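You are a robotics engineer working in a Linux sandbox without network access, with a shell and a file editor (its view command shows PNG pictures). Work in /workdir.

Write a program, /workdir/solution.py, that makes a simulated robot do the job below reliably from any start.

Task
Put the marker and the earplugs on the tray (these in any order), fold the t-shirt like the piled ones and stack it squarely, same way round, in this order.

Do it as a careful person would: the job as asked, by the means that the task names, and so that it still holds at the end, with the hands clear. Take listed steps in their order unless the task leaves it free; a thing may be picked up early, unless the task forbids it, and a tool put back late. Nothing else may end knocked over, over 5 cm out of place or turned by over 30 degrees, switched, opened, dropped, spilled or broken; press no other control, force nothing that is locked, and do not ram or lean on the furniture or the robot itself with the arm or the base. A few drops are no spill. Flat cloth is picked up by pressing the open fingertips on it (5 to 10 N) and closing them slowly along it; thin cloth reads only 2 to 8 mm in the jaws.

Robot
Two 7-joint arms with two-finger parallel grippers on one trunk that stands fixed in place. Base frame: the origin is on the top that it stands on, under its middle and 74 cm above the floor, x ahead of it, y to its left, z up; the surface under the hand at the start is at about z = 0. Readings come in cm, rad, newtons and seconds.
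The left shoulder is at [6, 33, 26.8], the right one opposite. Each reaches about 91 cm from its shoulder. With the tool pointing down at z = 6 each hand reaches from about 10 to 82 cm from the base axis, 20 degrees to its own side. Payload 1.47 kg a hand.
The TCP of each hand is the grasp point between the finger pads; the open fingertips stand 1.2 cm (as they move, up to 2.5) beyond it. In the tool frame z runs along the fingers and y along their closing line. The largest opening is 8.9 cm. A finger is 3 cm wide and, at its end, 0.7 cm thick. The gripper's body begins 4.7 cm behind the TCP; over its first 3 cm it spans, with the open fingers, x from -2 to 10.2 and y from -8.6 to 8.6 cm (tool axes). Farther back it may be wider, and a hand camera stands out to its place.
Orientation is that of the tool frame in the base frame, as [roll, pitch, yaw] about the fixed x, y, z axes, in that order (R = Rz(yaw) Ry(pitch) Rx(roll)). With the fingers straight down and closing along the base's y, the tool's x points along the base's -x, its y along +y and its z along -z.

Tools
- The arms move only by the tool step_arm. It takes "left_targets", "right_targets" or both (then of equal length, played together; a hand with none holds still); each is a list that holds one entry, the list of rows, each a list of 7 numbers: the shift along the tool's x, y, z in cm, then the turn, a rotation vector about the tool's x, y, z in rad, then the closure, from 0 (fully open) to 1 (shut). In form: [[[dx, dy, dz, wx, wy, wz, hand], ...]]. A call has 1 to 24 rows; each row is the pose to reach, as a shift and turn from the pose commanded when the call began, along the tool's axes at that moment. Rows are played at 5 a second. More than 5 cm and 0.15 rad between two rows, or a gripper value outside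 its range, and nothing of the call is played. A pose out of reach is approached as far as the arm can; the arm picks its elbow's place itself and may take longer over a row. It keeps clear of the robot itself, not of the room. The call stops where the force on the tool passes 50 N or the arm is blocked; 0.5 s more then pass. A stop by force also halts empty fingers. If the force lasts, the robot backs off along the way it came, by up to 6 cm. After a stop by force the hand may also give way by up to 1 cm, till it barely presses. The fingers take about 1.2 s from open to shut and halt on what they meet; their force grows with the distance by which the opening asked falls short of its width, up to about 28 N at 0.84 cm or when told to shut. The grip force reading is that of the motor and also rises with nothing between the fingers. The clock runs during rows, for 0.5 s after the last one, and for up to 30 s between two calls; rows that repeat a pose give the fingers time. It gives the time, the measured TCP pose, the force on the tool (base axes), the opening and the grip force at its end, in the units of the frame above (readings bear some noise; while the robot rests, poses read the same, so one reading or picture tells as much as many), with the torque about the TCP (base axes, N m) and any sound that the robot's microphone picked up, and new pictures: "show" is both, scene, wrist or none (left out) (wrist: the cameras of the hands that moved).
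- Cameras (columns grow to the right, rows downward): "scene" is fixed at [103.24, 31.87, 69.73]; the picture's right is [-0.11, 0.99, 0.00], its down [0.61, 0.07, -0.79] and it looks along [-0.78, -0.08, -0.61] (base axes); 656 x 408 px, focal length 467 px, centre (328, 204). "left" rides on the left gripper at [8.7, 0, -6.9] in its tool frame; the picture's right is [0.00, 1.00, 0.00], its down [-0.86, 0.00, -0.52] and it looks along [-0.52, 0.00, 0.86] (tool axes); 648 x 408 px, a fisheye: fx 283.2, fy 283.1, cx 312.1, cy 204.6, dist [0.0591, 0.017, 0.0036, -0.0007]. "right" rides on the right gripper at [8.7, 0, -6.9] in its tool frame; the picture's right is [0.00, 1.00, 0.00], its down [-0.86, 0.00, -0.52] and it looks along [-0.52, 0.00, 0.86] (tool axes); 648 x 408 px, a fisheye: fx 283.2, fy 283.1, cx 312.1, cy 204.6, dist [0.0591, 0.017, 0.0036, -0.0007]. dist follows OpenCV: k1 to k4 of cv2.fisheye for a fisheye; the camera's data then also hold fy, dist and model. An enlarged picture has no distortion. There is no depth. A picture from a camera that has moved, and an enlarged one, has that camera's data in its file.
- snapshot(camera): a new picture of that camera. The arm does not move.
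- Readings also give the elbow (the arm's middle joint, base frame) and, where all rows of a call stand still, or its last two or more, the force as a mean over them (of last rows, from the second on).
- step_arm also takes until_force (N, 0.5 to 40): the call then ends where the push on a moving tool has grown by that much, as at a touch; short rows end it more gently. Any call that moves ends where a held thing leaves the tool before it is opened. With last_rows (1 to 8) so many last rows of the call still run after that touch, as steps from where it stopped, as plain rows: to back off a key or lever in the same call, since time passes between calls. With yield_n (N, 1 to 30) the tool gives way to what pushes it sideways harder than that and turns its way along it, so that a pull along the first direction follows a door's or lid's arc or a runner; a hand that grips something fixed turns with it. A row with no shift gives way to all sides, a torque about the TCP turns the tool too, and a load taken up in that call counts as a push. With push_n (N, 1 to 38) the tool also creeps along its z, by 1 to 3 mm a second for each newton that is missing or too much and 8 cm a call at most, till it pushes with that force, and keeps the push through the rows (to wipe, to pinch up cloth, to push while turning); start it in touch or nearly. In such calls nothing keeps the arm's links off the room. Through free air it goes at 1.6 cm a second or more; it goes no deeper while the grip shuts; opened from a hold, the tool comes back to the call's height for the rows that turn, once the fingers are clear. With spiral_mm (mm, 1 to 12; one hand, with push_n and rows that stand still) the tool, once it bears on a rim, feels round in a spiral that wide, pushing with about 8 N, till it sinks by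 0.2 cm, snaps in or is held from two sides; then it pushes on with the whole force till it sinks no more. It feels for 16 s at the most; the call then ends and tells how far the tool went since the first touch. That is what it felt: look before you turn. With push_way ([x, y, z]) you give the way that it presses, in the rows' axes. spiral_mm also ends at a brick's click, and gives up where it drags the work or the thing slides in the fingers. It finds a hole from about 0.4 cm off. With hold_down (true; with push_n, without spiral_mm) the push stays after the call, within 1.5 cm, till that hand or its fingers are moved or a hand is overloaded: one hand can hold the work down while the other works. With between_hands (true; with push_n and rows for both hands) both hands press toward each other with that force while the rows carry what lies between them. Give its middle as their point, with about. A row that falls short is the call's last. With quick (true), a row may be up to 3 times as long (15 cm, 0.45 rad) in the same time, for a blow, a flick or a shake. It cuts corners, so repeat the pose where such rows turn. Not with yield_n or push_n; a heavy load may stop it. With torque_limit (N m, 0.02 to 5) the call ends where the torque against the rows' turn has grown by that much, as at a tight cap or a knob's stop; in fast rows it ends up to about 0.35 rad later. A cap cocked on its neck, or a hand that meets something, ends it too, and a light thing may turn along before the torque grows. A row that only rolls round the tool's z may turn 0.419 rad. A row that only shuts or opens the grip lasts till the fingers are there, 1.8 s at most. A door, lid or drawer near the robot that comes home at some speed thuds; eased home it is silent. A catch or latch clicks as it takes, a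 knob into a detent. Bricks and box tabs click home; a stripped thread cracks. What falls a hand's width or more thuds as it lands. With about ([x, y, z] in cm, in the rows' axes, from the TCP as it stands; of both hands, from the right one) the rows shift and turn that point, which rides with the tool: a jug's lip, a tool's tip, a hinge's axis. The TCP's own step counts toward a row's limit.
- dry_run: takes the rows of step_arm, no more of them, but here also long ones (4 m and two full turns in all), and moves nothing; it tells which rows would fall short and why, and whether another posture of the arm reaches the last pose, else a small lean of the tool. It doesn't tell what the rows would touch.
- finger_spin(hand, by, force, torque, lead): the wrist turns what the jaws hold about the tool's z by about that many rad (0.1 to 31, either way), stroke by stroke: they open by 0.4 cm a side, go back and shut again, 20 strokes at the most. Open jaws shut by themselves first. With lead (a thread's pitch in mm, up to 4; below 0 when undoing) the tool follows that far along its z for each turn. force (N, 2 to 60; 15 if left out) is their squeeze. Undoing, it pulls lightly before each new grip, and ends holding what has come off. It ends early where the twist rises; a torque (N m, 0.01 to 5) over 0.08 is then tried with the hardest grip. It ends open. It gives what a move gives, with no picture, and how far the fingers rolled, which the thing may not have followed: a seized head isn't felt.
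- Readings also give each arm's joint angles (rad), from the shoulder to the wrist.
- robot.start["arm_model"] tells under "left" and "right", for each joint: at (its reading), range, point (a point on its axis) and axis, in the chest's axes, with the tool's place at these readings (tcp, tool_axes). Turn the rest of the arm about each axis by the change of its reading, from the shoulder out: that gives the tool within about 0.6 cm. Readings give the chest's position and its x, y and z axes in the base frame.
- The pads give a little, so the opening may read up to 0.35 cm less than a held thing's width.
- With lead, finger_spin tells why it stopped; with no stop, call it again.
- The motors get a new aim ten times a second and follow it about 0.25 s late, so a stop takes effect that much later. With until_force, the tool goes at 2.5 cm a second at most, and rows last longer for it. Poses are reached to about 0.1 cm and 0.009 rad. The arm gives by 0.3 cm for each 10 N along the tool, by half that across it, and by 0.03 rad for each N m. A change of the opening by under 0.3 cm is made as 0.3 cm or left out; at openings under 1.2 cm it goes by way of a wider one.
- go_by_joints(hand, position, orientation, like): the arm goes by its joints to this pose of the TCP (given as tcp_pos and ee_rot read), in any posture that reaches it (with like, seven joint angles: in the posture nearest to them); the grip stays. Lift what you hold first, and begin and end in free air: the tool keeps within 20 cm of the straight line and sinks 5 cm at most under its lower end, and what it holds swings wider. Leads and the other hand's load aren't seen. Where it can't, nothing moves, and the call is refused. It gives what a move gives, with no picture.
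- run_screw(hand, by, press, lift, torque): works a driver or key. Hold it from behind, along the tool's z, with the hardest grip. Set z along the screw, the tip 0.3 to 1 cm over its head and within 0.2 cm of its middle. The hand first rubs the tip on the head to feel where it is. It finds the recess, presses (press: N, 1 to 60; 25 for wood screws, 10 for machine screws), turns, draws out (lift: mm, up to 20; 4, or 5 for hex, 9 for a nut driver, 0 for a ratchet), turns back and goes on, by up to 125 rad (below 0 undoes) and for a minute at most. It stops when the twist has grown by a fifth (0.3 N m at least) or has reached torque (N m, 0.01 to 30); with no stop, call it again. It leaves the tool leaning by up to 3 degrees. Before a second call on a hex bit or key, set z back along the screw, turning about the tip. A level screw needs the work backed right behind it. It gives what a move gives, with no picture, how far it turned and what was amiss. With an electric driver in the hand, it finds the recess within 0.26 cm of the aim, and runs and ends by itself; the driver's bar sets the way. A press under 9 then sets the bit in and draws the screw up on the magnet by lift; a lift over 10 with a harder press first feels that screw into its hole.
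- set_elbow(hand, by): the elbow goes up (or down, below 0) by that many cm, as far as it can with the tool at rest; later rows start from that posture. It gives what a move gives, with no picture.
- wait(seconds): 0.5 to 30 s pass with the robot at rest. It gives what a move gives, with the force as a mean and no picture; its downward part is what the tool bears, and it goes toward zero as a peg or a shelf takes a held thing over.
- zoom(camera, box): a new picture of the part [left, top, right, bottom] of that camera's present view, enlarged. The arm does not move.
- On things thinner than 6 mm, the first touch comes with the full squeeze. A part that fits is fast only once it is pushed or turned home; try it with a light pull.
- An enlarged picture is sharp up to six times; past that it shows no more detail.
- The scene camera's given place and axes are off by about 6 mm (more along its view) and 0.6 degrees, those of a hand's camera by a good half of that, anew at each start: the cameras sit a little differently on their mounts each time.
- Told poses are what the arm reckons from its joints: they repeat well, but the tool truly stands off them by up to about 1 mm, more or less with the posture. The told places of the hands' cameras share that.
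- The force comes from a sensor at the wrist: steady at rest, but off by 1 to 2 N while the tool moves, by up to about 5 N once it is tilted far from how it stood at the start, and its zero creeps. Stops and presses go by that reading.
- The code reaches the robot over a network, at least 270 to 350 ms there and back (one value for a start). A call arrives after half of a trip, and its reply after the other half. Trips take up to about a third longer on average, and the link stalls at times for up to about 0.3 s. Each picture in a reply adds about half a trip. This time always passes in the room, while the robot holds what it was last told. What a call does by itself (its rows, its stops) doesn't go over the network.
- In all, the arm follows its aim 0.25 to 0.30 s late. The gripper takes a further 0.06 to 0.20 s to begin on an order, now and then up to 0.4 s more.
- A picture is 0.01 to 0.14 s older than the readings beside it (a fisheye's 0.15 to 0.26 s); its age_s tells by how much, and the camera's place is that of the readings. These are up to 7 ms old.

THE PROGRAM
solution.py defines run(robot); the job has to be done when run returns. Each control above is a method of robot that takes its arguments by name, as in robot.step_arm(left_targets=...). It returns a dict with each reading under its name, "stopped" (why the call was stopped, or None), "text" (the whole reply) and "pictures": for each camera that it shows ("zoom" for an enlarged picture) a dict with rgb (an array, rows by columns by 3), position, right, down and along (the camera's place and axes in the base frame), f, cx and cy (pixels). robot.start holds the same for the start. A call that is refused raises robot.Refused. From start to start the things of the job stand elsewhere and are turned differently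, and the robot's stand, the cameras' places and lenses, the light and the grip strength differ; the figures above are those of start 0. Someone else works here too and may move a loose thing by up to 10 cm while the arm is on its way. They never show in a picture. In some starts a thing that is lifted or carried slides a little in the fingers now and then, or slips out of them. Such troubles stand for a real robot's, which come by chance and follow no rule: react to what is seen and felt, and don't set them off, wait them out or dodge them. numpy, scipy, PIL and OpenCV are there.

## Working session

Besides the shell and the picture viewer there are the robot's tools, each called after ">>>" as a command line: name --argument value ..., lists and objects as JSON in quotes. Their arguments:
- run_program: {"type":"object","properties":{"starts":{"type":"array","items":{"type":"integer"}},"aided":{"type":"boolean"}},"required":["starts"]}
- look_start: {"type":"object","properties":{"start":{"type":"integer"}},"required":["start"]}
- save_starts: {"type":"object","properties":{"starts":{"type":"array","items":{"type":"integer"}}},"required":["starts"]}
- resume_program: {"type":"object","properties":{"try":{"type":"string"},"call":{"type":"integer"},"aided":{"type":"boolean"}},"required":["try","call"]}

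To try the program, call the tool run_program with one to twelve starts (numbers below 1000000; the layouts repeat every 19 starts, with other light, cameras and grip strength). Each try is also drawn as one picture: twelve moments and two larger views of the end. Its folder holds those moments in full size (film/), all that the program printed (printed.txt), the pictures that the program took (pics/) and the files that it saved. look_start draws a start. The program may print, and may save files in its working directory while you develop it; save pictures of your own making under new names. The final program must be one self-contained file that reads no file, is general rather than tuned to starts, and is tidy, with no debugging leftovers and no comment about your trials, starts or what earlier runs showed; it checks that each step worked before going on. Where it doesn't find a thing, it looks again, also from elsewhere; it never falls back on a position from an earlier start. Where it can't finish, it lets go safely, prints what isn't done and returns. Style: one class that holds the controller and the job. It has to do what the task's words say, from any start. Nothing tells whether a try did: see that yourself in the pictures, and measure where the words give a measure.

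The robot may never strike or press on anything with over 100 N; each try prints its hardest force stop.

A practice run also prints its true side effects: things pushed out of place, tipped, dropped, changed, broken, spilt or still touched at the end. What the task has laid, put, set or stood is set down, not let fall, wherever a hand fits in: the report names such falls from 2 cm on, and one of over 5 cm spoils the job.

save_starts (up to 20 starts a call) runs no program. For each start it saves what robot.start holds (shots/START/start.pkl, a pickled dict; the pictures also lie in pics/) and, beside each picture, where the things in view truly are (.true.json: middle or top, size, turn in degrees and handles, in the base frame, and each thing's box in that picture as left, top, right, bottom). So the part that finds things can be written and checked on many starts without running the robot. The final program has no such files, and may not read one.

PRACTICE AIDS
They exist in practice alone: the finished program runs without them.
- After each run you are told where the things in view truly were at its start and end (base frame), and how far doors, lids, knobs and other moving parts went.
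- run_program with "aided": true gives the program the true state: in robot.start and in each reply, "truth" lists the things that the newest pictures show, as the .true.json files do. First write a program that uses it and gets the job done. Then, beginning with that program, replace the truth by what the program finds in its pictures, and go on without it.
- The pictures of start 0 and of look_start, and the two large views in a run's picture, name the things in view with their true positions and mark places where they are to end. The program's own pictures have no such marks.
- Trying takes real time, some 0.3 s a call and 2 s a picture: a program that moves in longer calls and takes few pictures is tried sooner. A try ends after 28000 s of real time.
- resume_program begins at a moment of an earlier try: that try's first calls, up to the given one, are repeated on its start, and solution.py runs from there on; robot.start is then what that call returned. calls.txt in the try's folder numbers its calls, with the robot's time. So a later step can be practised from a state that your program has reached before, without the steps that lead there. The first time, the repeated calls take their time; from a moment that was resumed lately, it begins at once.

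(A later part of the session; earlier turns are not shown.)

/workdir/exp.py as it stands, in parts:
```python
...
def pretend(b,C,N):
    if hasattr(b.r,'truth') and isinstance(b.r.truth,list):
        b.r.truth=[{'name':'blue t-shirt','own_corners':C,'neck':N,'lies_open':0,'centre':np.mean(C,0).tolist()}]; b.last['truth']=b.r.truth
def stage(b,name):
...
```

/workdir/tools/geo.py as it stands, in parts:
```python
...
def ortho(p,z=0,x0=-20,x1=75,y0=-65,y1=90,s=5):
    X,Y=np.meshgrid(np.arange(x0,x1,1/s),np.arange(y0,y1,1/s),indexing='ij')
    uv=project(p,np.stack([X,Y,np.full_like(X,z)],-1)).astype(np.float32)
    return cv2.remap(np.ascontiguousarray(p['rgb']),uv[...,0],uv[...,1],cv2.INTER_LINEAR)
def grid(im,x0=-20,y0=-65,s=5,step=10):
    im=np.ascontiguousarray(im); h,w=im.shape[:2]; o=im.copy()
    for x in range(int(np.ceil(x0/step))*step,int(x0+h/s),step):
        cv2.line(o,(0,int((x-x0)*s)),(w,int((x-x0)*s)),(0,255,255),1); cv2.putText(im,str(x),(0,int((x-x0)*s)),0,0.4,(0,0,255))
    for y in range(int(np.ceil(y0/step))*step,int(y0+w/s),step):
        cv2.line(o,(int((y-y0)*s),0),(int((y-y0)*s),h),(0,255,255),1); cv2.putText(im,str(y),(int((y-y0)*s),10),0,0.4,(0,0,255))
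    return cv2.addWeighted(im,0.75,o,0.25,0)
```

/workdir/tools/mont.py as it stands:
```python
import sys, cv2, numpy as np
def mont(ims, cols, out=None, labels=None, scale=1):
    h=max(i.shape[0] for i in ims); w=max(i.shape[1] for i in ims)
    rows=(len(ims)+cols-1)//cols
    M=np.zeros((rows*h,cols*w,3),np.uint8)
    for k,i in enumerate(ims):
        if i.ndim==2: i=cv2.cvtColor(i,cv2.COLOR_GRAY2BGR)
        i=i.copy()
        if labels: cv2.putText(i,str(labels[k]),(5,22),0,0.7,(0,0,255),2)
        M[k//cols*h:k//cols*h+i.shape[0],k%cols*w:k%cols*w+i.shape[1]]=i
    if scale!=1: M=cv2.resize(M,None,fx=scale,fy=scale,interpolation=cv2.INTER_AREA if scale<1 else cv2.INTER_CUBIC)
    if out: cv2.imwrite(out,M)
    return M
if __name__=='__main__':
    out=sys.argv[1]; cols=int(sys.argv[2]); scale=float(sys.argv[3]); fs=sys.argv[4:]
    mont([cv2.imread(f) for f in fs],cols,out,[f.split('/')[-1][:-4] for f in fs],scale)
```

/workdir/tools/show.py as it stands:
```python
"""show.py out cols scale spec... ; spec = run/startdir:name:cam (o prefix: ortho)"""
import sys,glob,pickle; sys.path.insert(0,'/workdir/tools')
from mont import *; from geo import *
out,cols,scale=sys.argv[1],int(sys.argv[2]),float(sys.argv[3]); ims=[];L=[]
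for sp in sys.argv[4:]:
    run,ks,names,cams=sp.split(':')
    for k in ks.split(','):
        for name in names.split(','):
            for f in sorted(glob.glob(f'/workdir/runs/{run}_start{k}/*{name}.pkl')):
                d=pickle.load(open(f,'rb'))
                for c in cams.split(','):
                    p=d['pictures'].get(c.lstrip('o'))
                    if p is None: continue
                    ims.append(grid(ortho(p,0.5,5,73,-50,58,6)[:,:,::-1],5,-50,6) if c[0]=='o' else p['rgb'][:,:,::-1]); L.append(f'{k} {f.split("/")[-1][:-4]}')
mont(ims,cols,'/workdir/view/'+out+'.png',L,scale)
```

View /workdir/view/a.png

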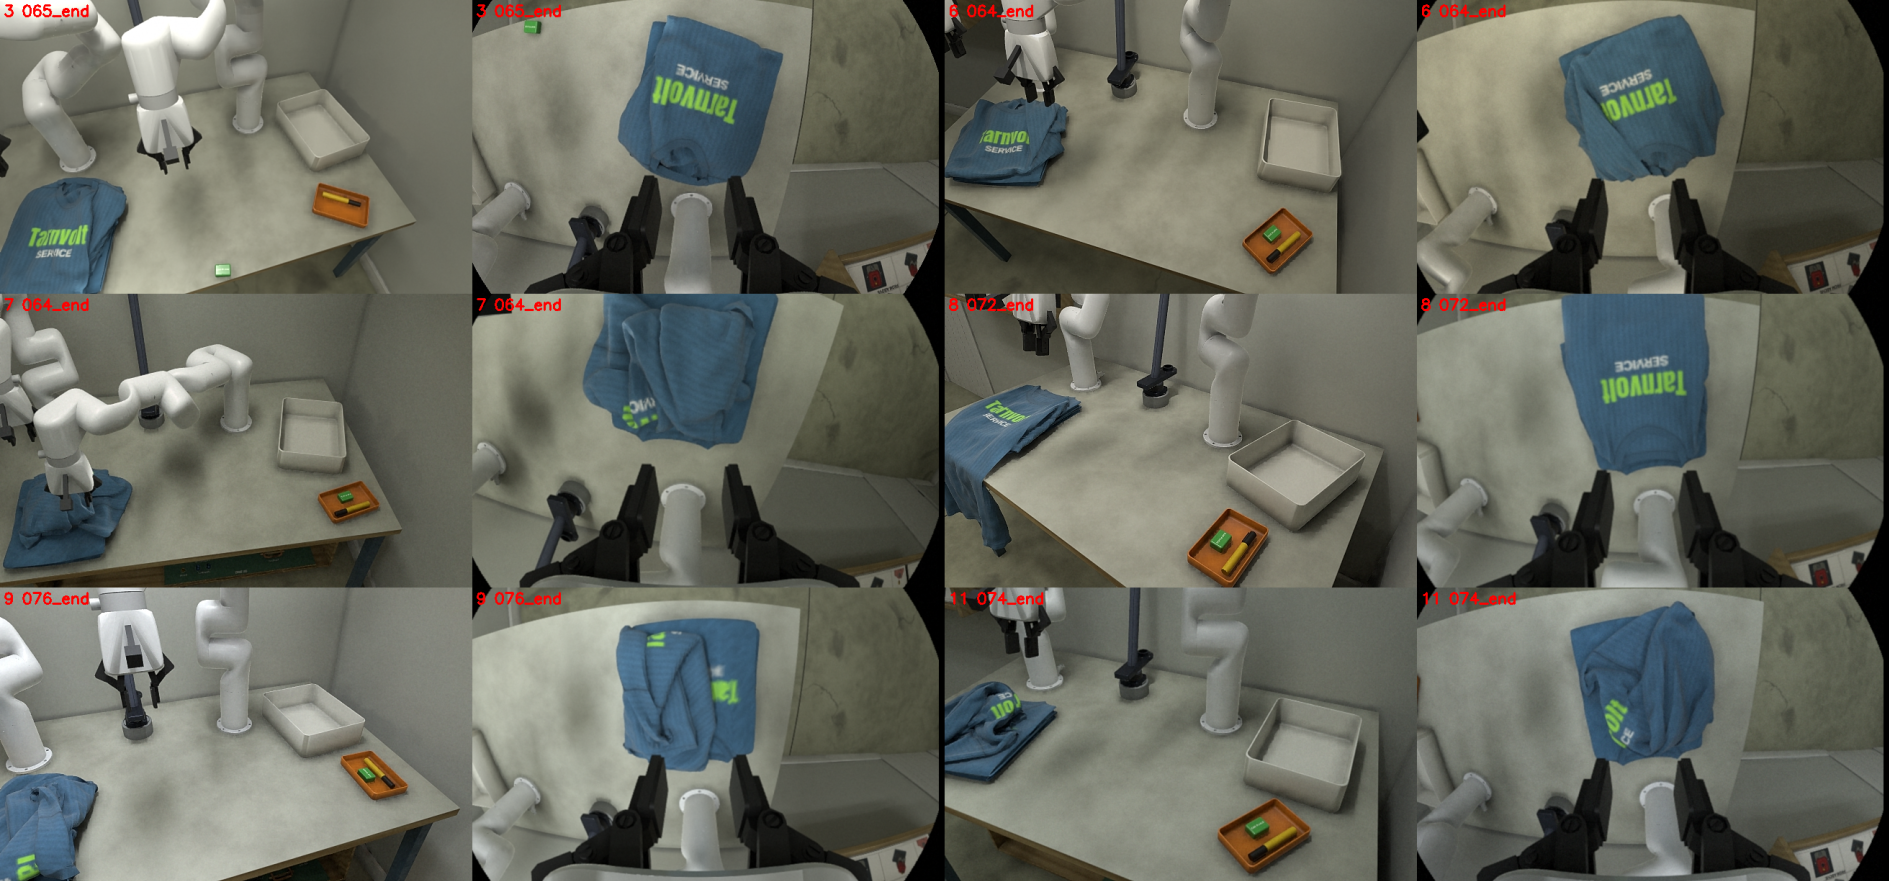

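```bash
cd /workdir; python3 tools/show.py a 4 0.72 007:0,1,2,3,4,5,6,7,8,9,10,11:Tlay:scene; python3 tools/show.py b 4 0.72 007:6,8:mid,halfheld,half,side,S1,S2,packet,carry:scene
```

```text
(no output)
```

View /workdir/view/a.png

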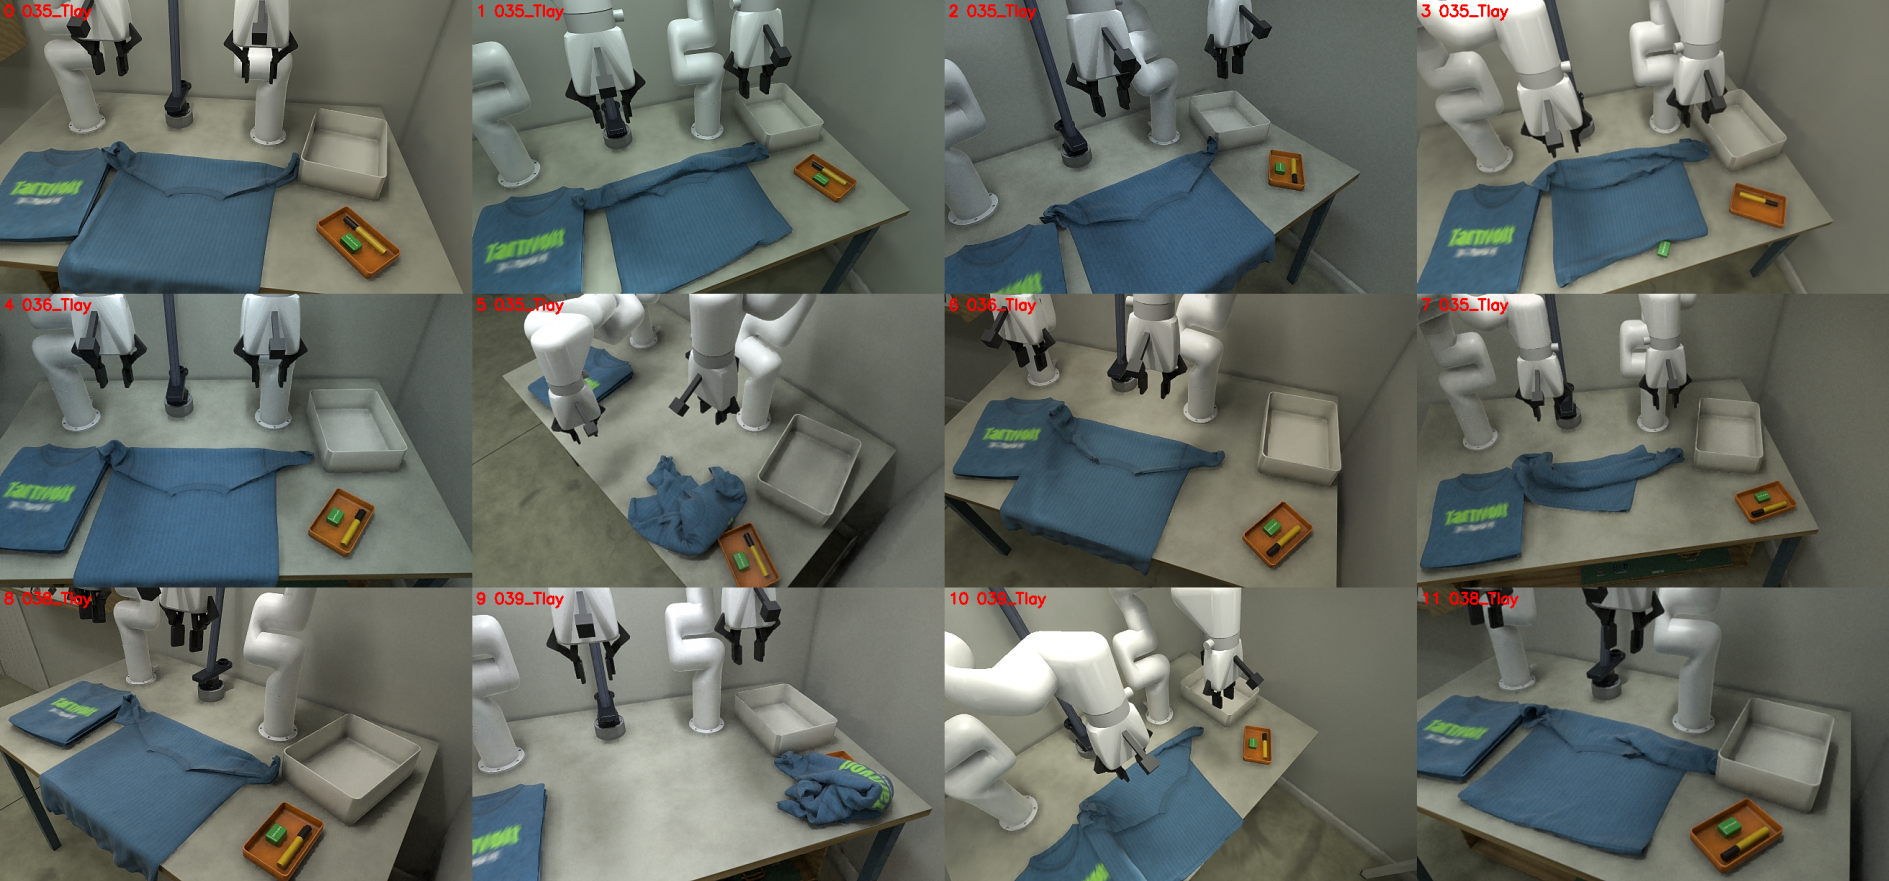

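View /workdir/view/b.png

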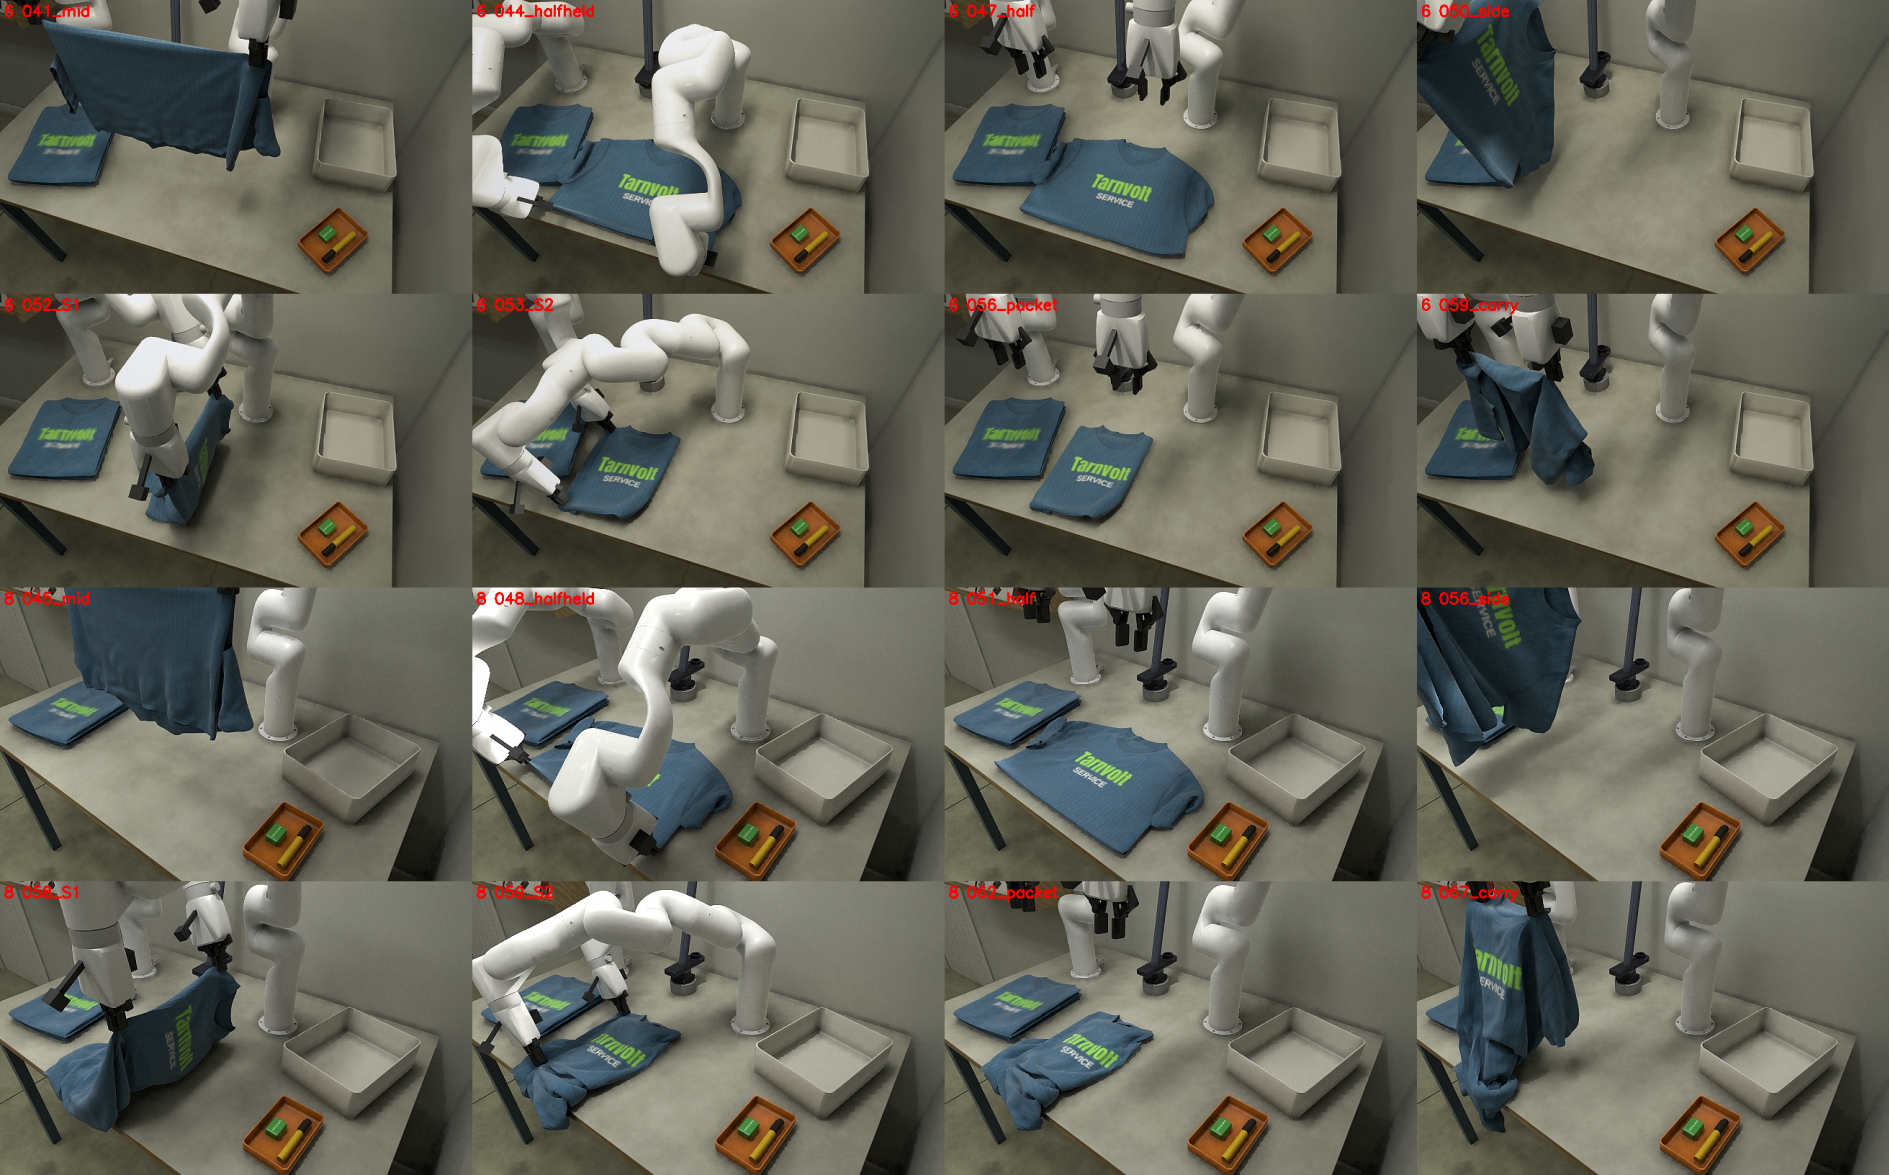

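```bash
cd /workdir; cat > /tmp/o.py <<'E'
import sys,pickle,glob; sys.path.insert(0,'tools')
from geo import *; from mont import *
L=lambda k,n: pickle.load(open(glob.glob(f'runs/007_start{k}/*{n}.pkl')[0],'rb'))
ims=[]
for k in (3,8): ims.append(grid(ortho(L(k,'end')['pictures']['right'],5,12,62,-58,-8,12)[:,:,::-1],12,-58,12,5))
ims.append(grid(ortho(L(3,'strip')['pictures']['left'],1,18,68,-2,48,12)[:,:,::-1],18,-2,12,5))
p=L(3,'carry')['pictures']; ims.append(cv2.resize(p['scene']['rgb'][60:300,180:420,::-1],(600,600),interpolation=cv2.INTER_CUBIC))
ims.append(grid(ortho(L(3,'Z')['pictures']['left'],1,16,66,-4,46,12)[:,:,::-1],16,-4,12,5))
ims.append(grid(ortho(L(6,'half')['pictures']['left'],1,16,66,-4,46,12)[:,:,::-1],16,-4,12,5))
mont(ims,3,'view/a.png')
E
python3 /tmp/o.py
```

```text
(no output)
```

View /workdir/view/a.png

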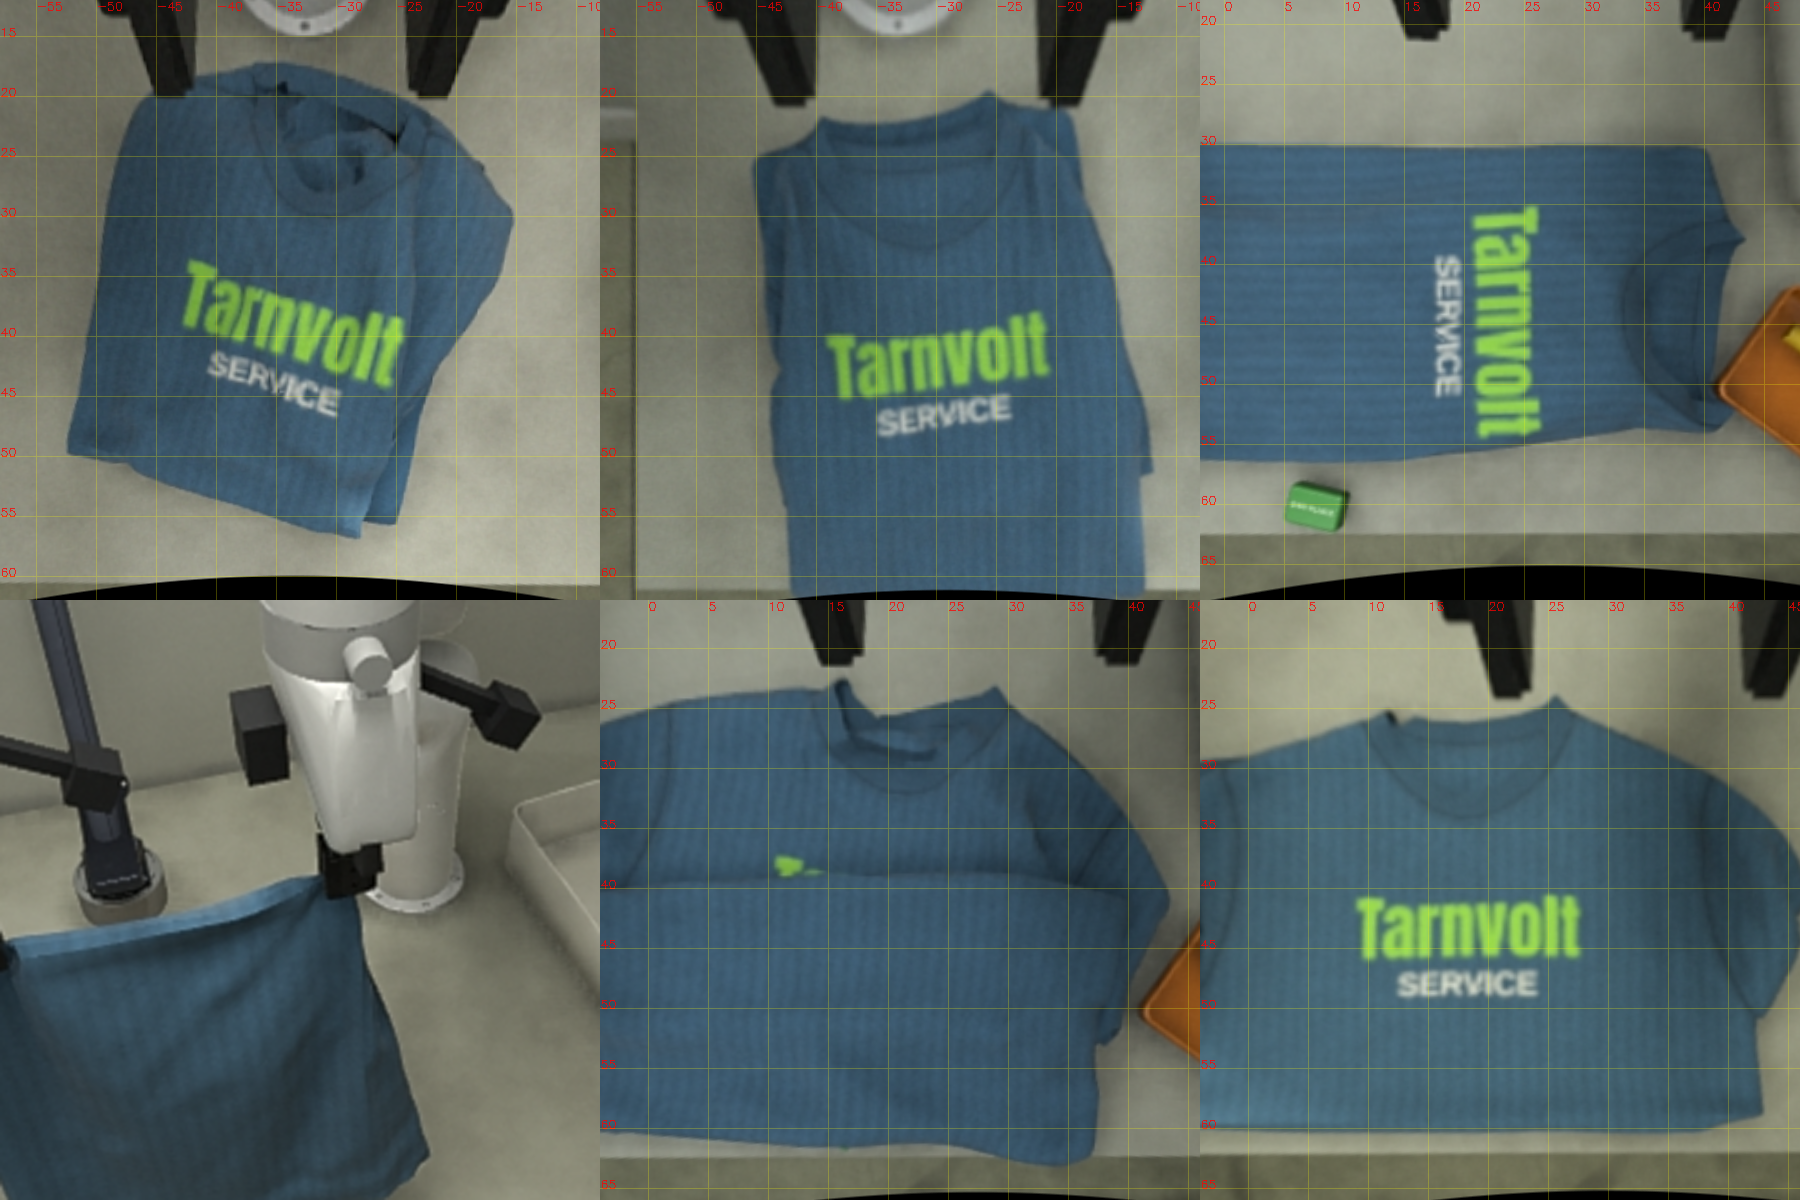

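```bash
cd /workdir; cat > /tmp/o.py <<'E'
import sys,pickle,glob; sys.path.insert(0,'tools')
from geo import *; from mont import *
def L(k,n): return pickle.load(open(glob.glob(f'runs/007_start{k}/*{n}.pkl')[0],'rb'))
ims=[];lab=[]
for n,box,s in (('laid',(20,60,-16,24),7.5),('free',(24,64,-20,20),7.5)):
  for k in range(12):
    d=L(k,n); im=ortho(d['pictures']['right'],1,*box,s)[:,:,::-1].copy()
    T=[t for t in d['truth'] if 'neck' in t][0]
    for i,p in enumerate(T['own_corners']+[T['neck']]): cv2.putText(im,str(i),(int((p[1]-box[2])*s)-4,int((p[0]-box[0])*s)+4),0,0.45,(0,0,255),1)
    ims.append(im); lab.append(k)
mont(ims,6,'view/a.png',lab)
E
python3 /tmp/o.py; grep -h "taut H" runs/007_start{5,9,7,10}/log.txt
```

```text
    taut H,S [[39.8, 22.7, 0.3], [55.5, 39.4, 3.8], [54.0, 48.0, 59.1], [59.6, 29.6, 0.1]] N [46.7, 40.0, 22.2] 0.14
    taut H,S [[52.1, -23.3, 54.0], [56.5, -13.9, 40.5], [54.3, 39.3, 58.2], [52.6, -30.5, 49.8]] N [49.3, -0.2, 54.8] 0.17
    taut H,S [[45.3, -26.8, 28.3], [57.2, -19.4, 51.1], [54.4, 38.2, 58.5], [55.2, 3.3, 2.1]] N [54.4, 25.4, 23.4] 0.12
    taut H,S [[50.0, -25.2, 35.9], [57.4, -18.7, 48.4], [53.5, 38.8, 57.6], [53.6, -5.5, 3.3]] N [53.7, 24.9, 22.7] 0.1
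```

View /workdir/view/a.png

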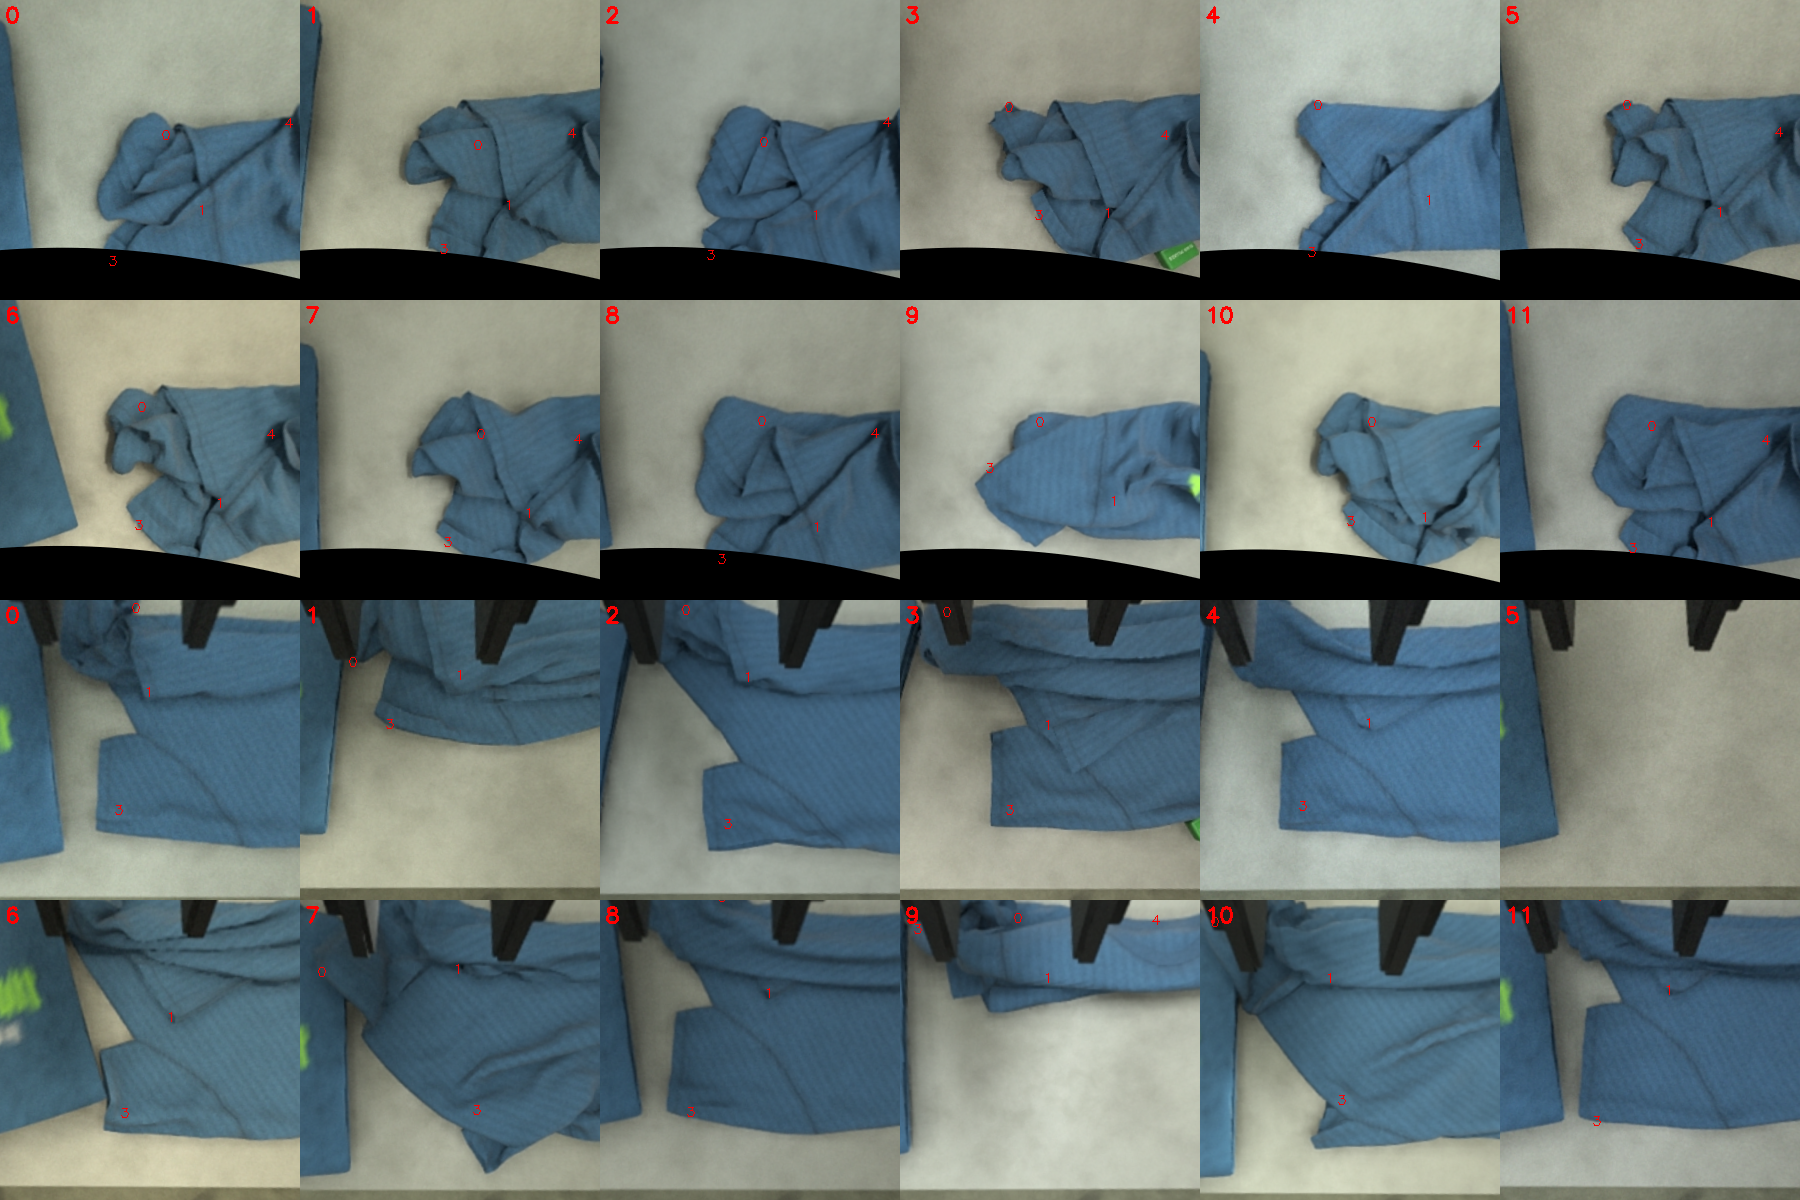

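```bash
cd /workdir && ls && cat tools/base.py
```

```text
exp.py
pics
runs
shots
solution.py
start0
tools
view
import time, pickle
import numpy as np, cv2
from scipy.spatial.transform import Rotation as Rot

HANDS=('left','right')
SHOULDER={'left':np.array([6.,33.]),'right':np.array([6.,-33.])}
FLIP=Rot.from_euler('x',180,degrees=True)
def other(h): return 'left' if h=='right' else 'right'
def unit(a): return np.array([np.cos(np.radians(a)),np.sin(np.radians(a))])
def angle(v): return float(np.degrees(np.arctan2(v[1],v[0])))
def wrap(a,period=360): return (a+period/2)%period-period/2
def radial(h,p): return angle(np.array(p[:2])-SHOULDER[h])
def pose(p,spin=0,tilt=0,toward=None,grip=0.0):
    """x y z, lean vector (deg), spin (azimuth of the camera side), closure"""
    return np.array([*p,*(tilt*unit(spin if toward is None else toward)),spin,grip],float)
def rotation(q):
    return Rot.from_rotvec([q[4],-q[3],0],degrees=True)*Rot.from_euler('z',q[5],degrees=True)*FLIP
def closure(w): return 1-w/8.9
def tip(w):
    return 1.2+np.sqrt(5.5**2-(3.55-(8.9-w)/2)**2)-4.2
def alter(q,p=None,d=None,z=None,grip=None):
    q=q.copy()
    if p is not None: q[:len(p)]=p
    if d is not None: q[:3]+=d
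    if z is not None: q[2]=z
    if grip is not None: q[6]=grip
    return q

class Base:
    def __init__(s, robot):
        s.r=robot; s.last=robot.start; s.q={}; s.n=0
        for h in HANDS:
            s.q[h]=s.measured(h,0.0 if s.last[h+'_gripper_width']>2.5 else 1.0)
            if s.q[h][6]==0: s.q[h][6]=max(0,closure(s.last[h+'_gripper_width']))
        s.t0=time.time(); s.f=open('log.txt','w')
    def measured(s,h,grip):
        R=Rot.from_euler('xyz',s.last[h+'_ee_rot']); z=R.apply([0,0,1]); p=s.last[h+'_tcp_pos']
        tilt=np.degrees(np.arccos(np.clip(-z[2],-1,1))); t=tilt*unit(angle(z))
        x=(Rot.from_rotvec([t[1],-t[0],0],degrees=True).inv()*R).apply([1,0,0])
        ref=s.q[h][5] if h in s.q else radial(h,p)
        return np.array([*p,*t,ref+wrap(angle(x)-ref),grip])
    def truth(s,name='t-shirt'):
        for t in s.last.get('truth',[]):
            if name in t['name']: return t
    def log(s,*a):
        L=s.last; f=lambda v:' '.join(f'{x:.1f}' for x in v)
        print(f"#{s.n} t={L['t']:.1f}/{time.time()-s.t0:.0f}",*a,*[f"|{h[0].upper()} {f(L[h+'_tcp_pos'])} w{L[h+'_gripper_width']} F {f(L[h+'_ft_force'])}" for h in HANDS],(L['stopped'] or '')[:90],file=s.f,flush=True)
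    def note(s,*a): print('   ',*a,file=s.f,flush=True)
    def joints(s):
        s.note(*[f"{h[0]} {np.round(s.last[h+'_joint angles'],2).tolist()} e{np.round(s.last[h+'_elbow']).tolist()}" for h in HANDS])
    def keep(s,name,pics=None):
        pics=pics or s.last['pictures']
        pickle.dump({'pictures':pics,'truth':s.last.get('truth'),'q':dict(s.q)},open(f'{s.n:03d}_{name}.pkl','wb'))
        t=s.truth()
        if t: s.note(name,'H,S',t['own_corners'],'N',t['neck'],t['lies_open'])
    def play(s,paths,show=None,**kw):
        n=max(len(p) for p in paths.values())
        size=int(np.ceil(n/np.ceil(n/24)))
        for a in range(0,n,size):
            args={}; end={}
            for h,p in paths.items():
                p=(p+[p[-1]]*(n-len(p)))[a:a+size]
                P,R=s.q[h][:3],rotation(s.q[h]).inv()
                args[h+'_targets']=[[[*map(float,R.apply(q[:3]-P)),*map(float,(R*rotation(q)).as_rotvec()),float(np.clip(q[6],0,1))] for q in p]]
                end[h]=p[-1]
            if show and a+size>=n: args['show']=show
            s.last=s.r.step_arm(**args,**kw); s.n+=1
            short=False
            for h in paths:
                m=s.measured(h,end[h][6])
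                off=np.linalg.norm(m[:3]-end[h][:3]); turn=(rotation(m).inv()*rotation(end[h])).magnitude()
                if s.last['stopped'] or off>1.5 or turn>0.1:
                    s.q[h]=m; short=True
                    if not s.last['stopped']: s.note('SHORT',h,round(off,1),round(turn,2),[l for l in s.last['text'].split('\n') if 'short' in l or 'reach' in l]); s.joints()
                else: s.q[h]=end[h].copy()
            if short: return False
        return True
    def move(s,left=None,right=None,step=4.8,turn=0.14,hold=0,show=None,**kw):
        W={h:[s.q[h]]+(list(w) if isinstance(w,list) else [w]) for h,w in (('left',left),('right',right)) if w is not None}
        if step>5 or turn>0.15: kw['quick']=True
        m=max(len(L) for L in W.values())
        for h in W: W[h]+= [W[h][-1]]*(m-len(W[h]))
        paths={h:[] for h in W}
        for k in range(1,m):
            n=1
            for L in W.values():
                d=L[k]-L[k-1]
                rs=[rotation(L[k-1]+d*f) for f in np.linspace(0,1,9)]
                a=8*max((u.inv()*v).magnitude() for u,v in zip(rs,rs[1:]))
                n=max(n,int(np.ceil(np.linalg.norm(d[:3])/step)),int(np.ceil(a/turn)))
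            for h,L in W.items():
                paths[h]+=[L[k-1]+(L[k]-L[k-1])*i/n for i in range(1,n+1)]
        for h in paths: paths[h]+=[paths[h][-1]]*hold
        return s.play(paths,show=show,**kw)
    def one(s,h,*w,**kw): return s.move(**{h:list(w)},**kw)
    def snap(s,c):
        r=s.r.snapshot(camera=c); s.n+=1
        if 'truth' in r: s.last=dict(s.last,truth=r['truth'])
        return r['pictures'][c]
STARTS=[40.65,35.52,34.59,39.58,35.18,38.71,18.65,35.79,32.64,37.16,40.82,34.05,36.38,36.84,35.49,43.43,41.07,36.89,43.66]
def which(robot): return int(np.argmin(np.abs(np.array(STARTS)-robot.start['left_tcp_pos'][0])))
SG={'left':1,'right':-1}
def easy(h,p,spin=None,grip=1.0,want=0.0):
    """pose at p with the least radial lean that leaves the arm comfortable"""
    a=radial(h,p); R=np.linalg.norm(np.array(p[:2])-SHOULDER[h])
    t=np.arange(-50,116.0); s,c=np.sin(np.radians(t)),np.cos(np.radians(t))
    r=R-24.7*s-7.6*c; z=p[2]-26.8+24.7*c-7.6*s; d=np.hypot(r,z)
    back=np.degrees(np.arctan2(z,r)+np.arccos(np.clip((29.8**2+d*d-35.1**2)/(2*29.8*d),-1,1)))-90
    cost=0.5*((t-want)/30)**2+np.maximum(d-56,0)**2/3+np.maximum(back-18,0)**2/15+np.maximum(20-d,0)**2/3
    return pose(p,a if spin is None else spin,t[cost.argmin()],a,grip)
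def glide(b,h,pts,spin=None,grip=None,parts=3):
    q=b.q[h]; out=[]; p0=q[:3]; n=len(pts)*parts; k=0
    s1=q[5] if spin is None else spin
    for p in pts:
        p=np.array(p,float)
        for i in range(1,parts+1):
            k+=1; out.append(easy(h,p0+(p-p0)*i/parts,q[5]+(s1-q[5])*k/n,q[6] if grip is None else grip))
        p0=p
    return out
```

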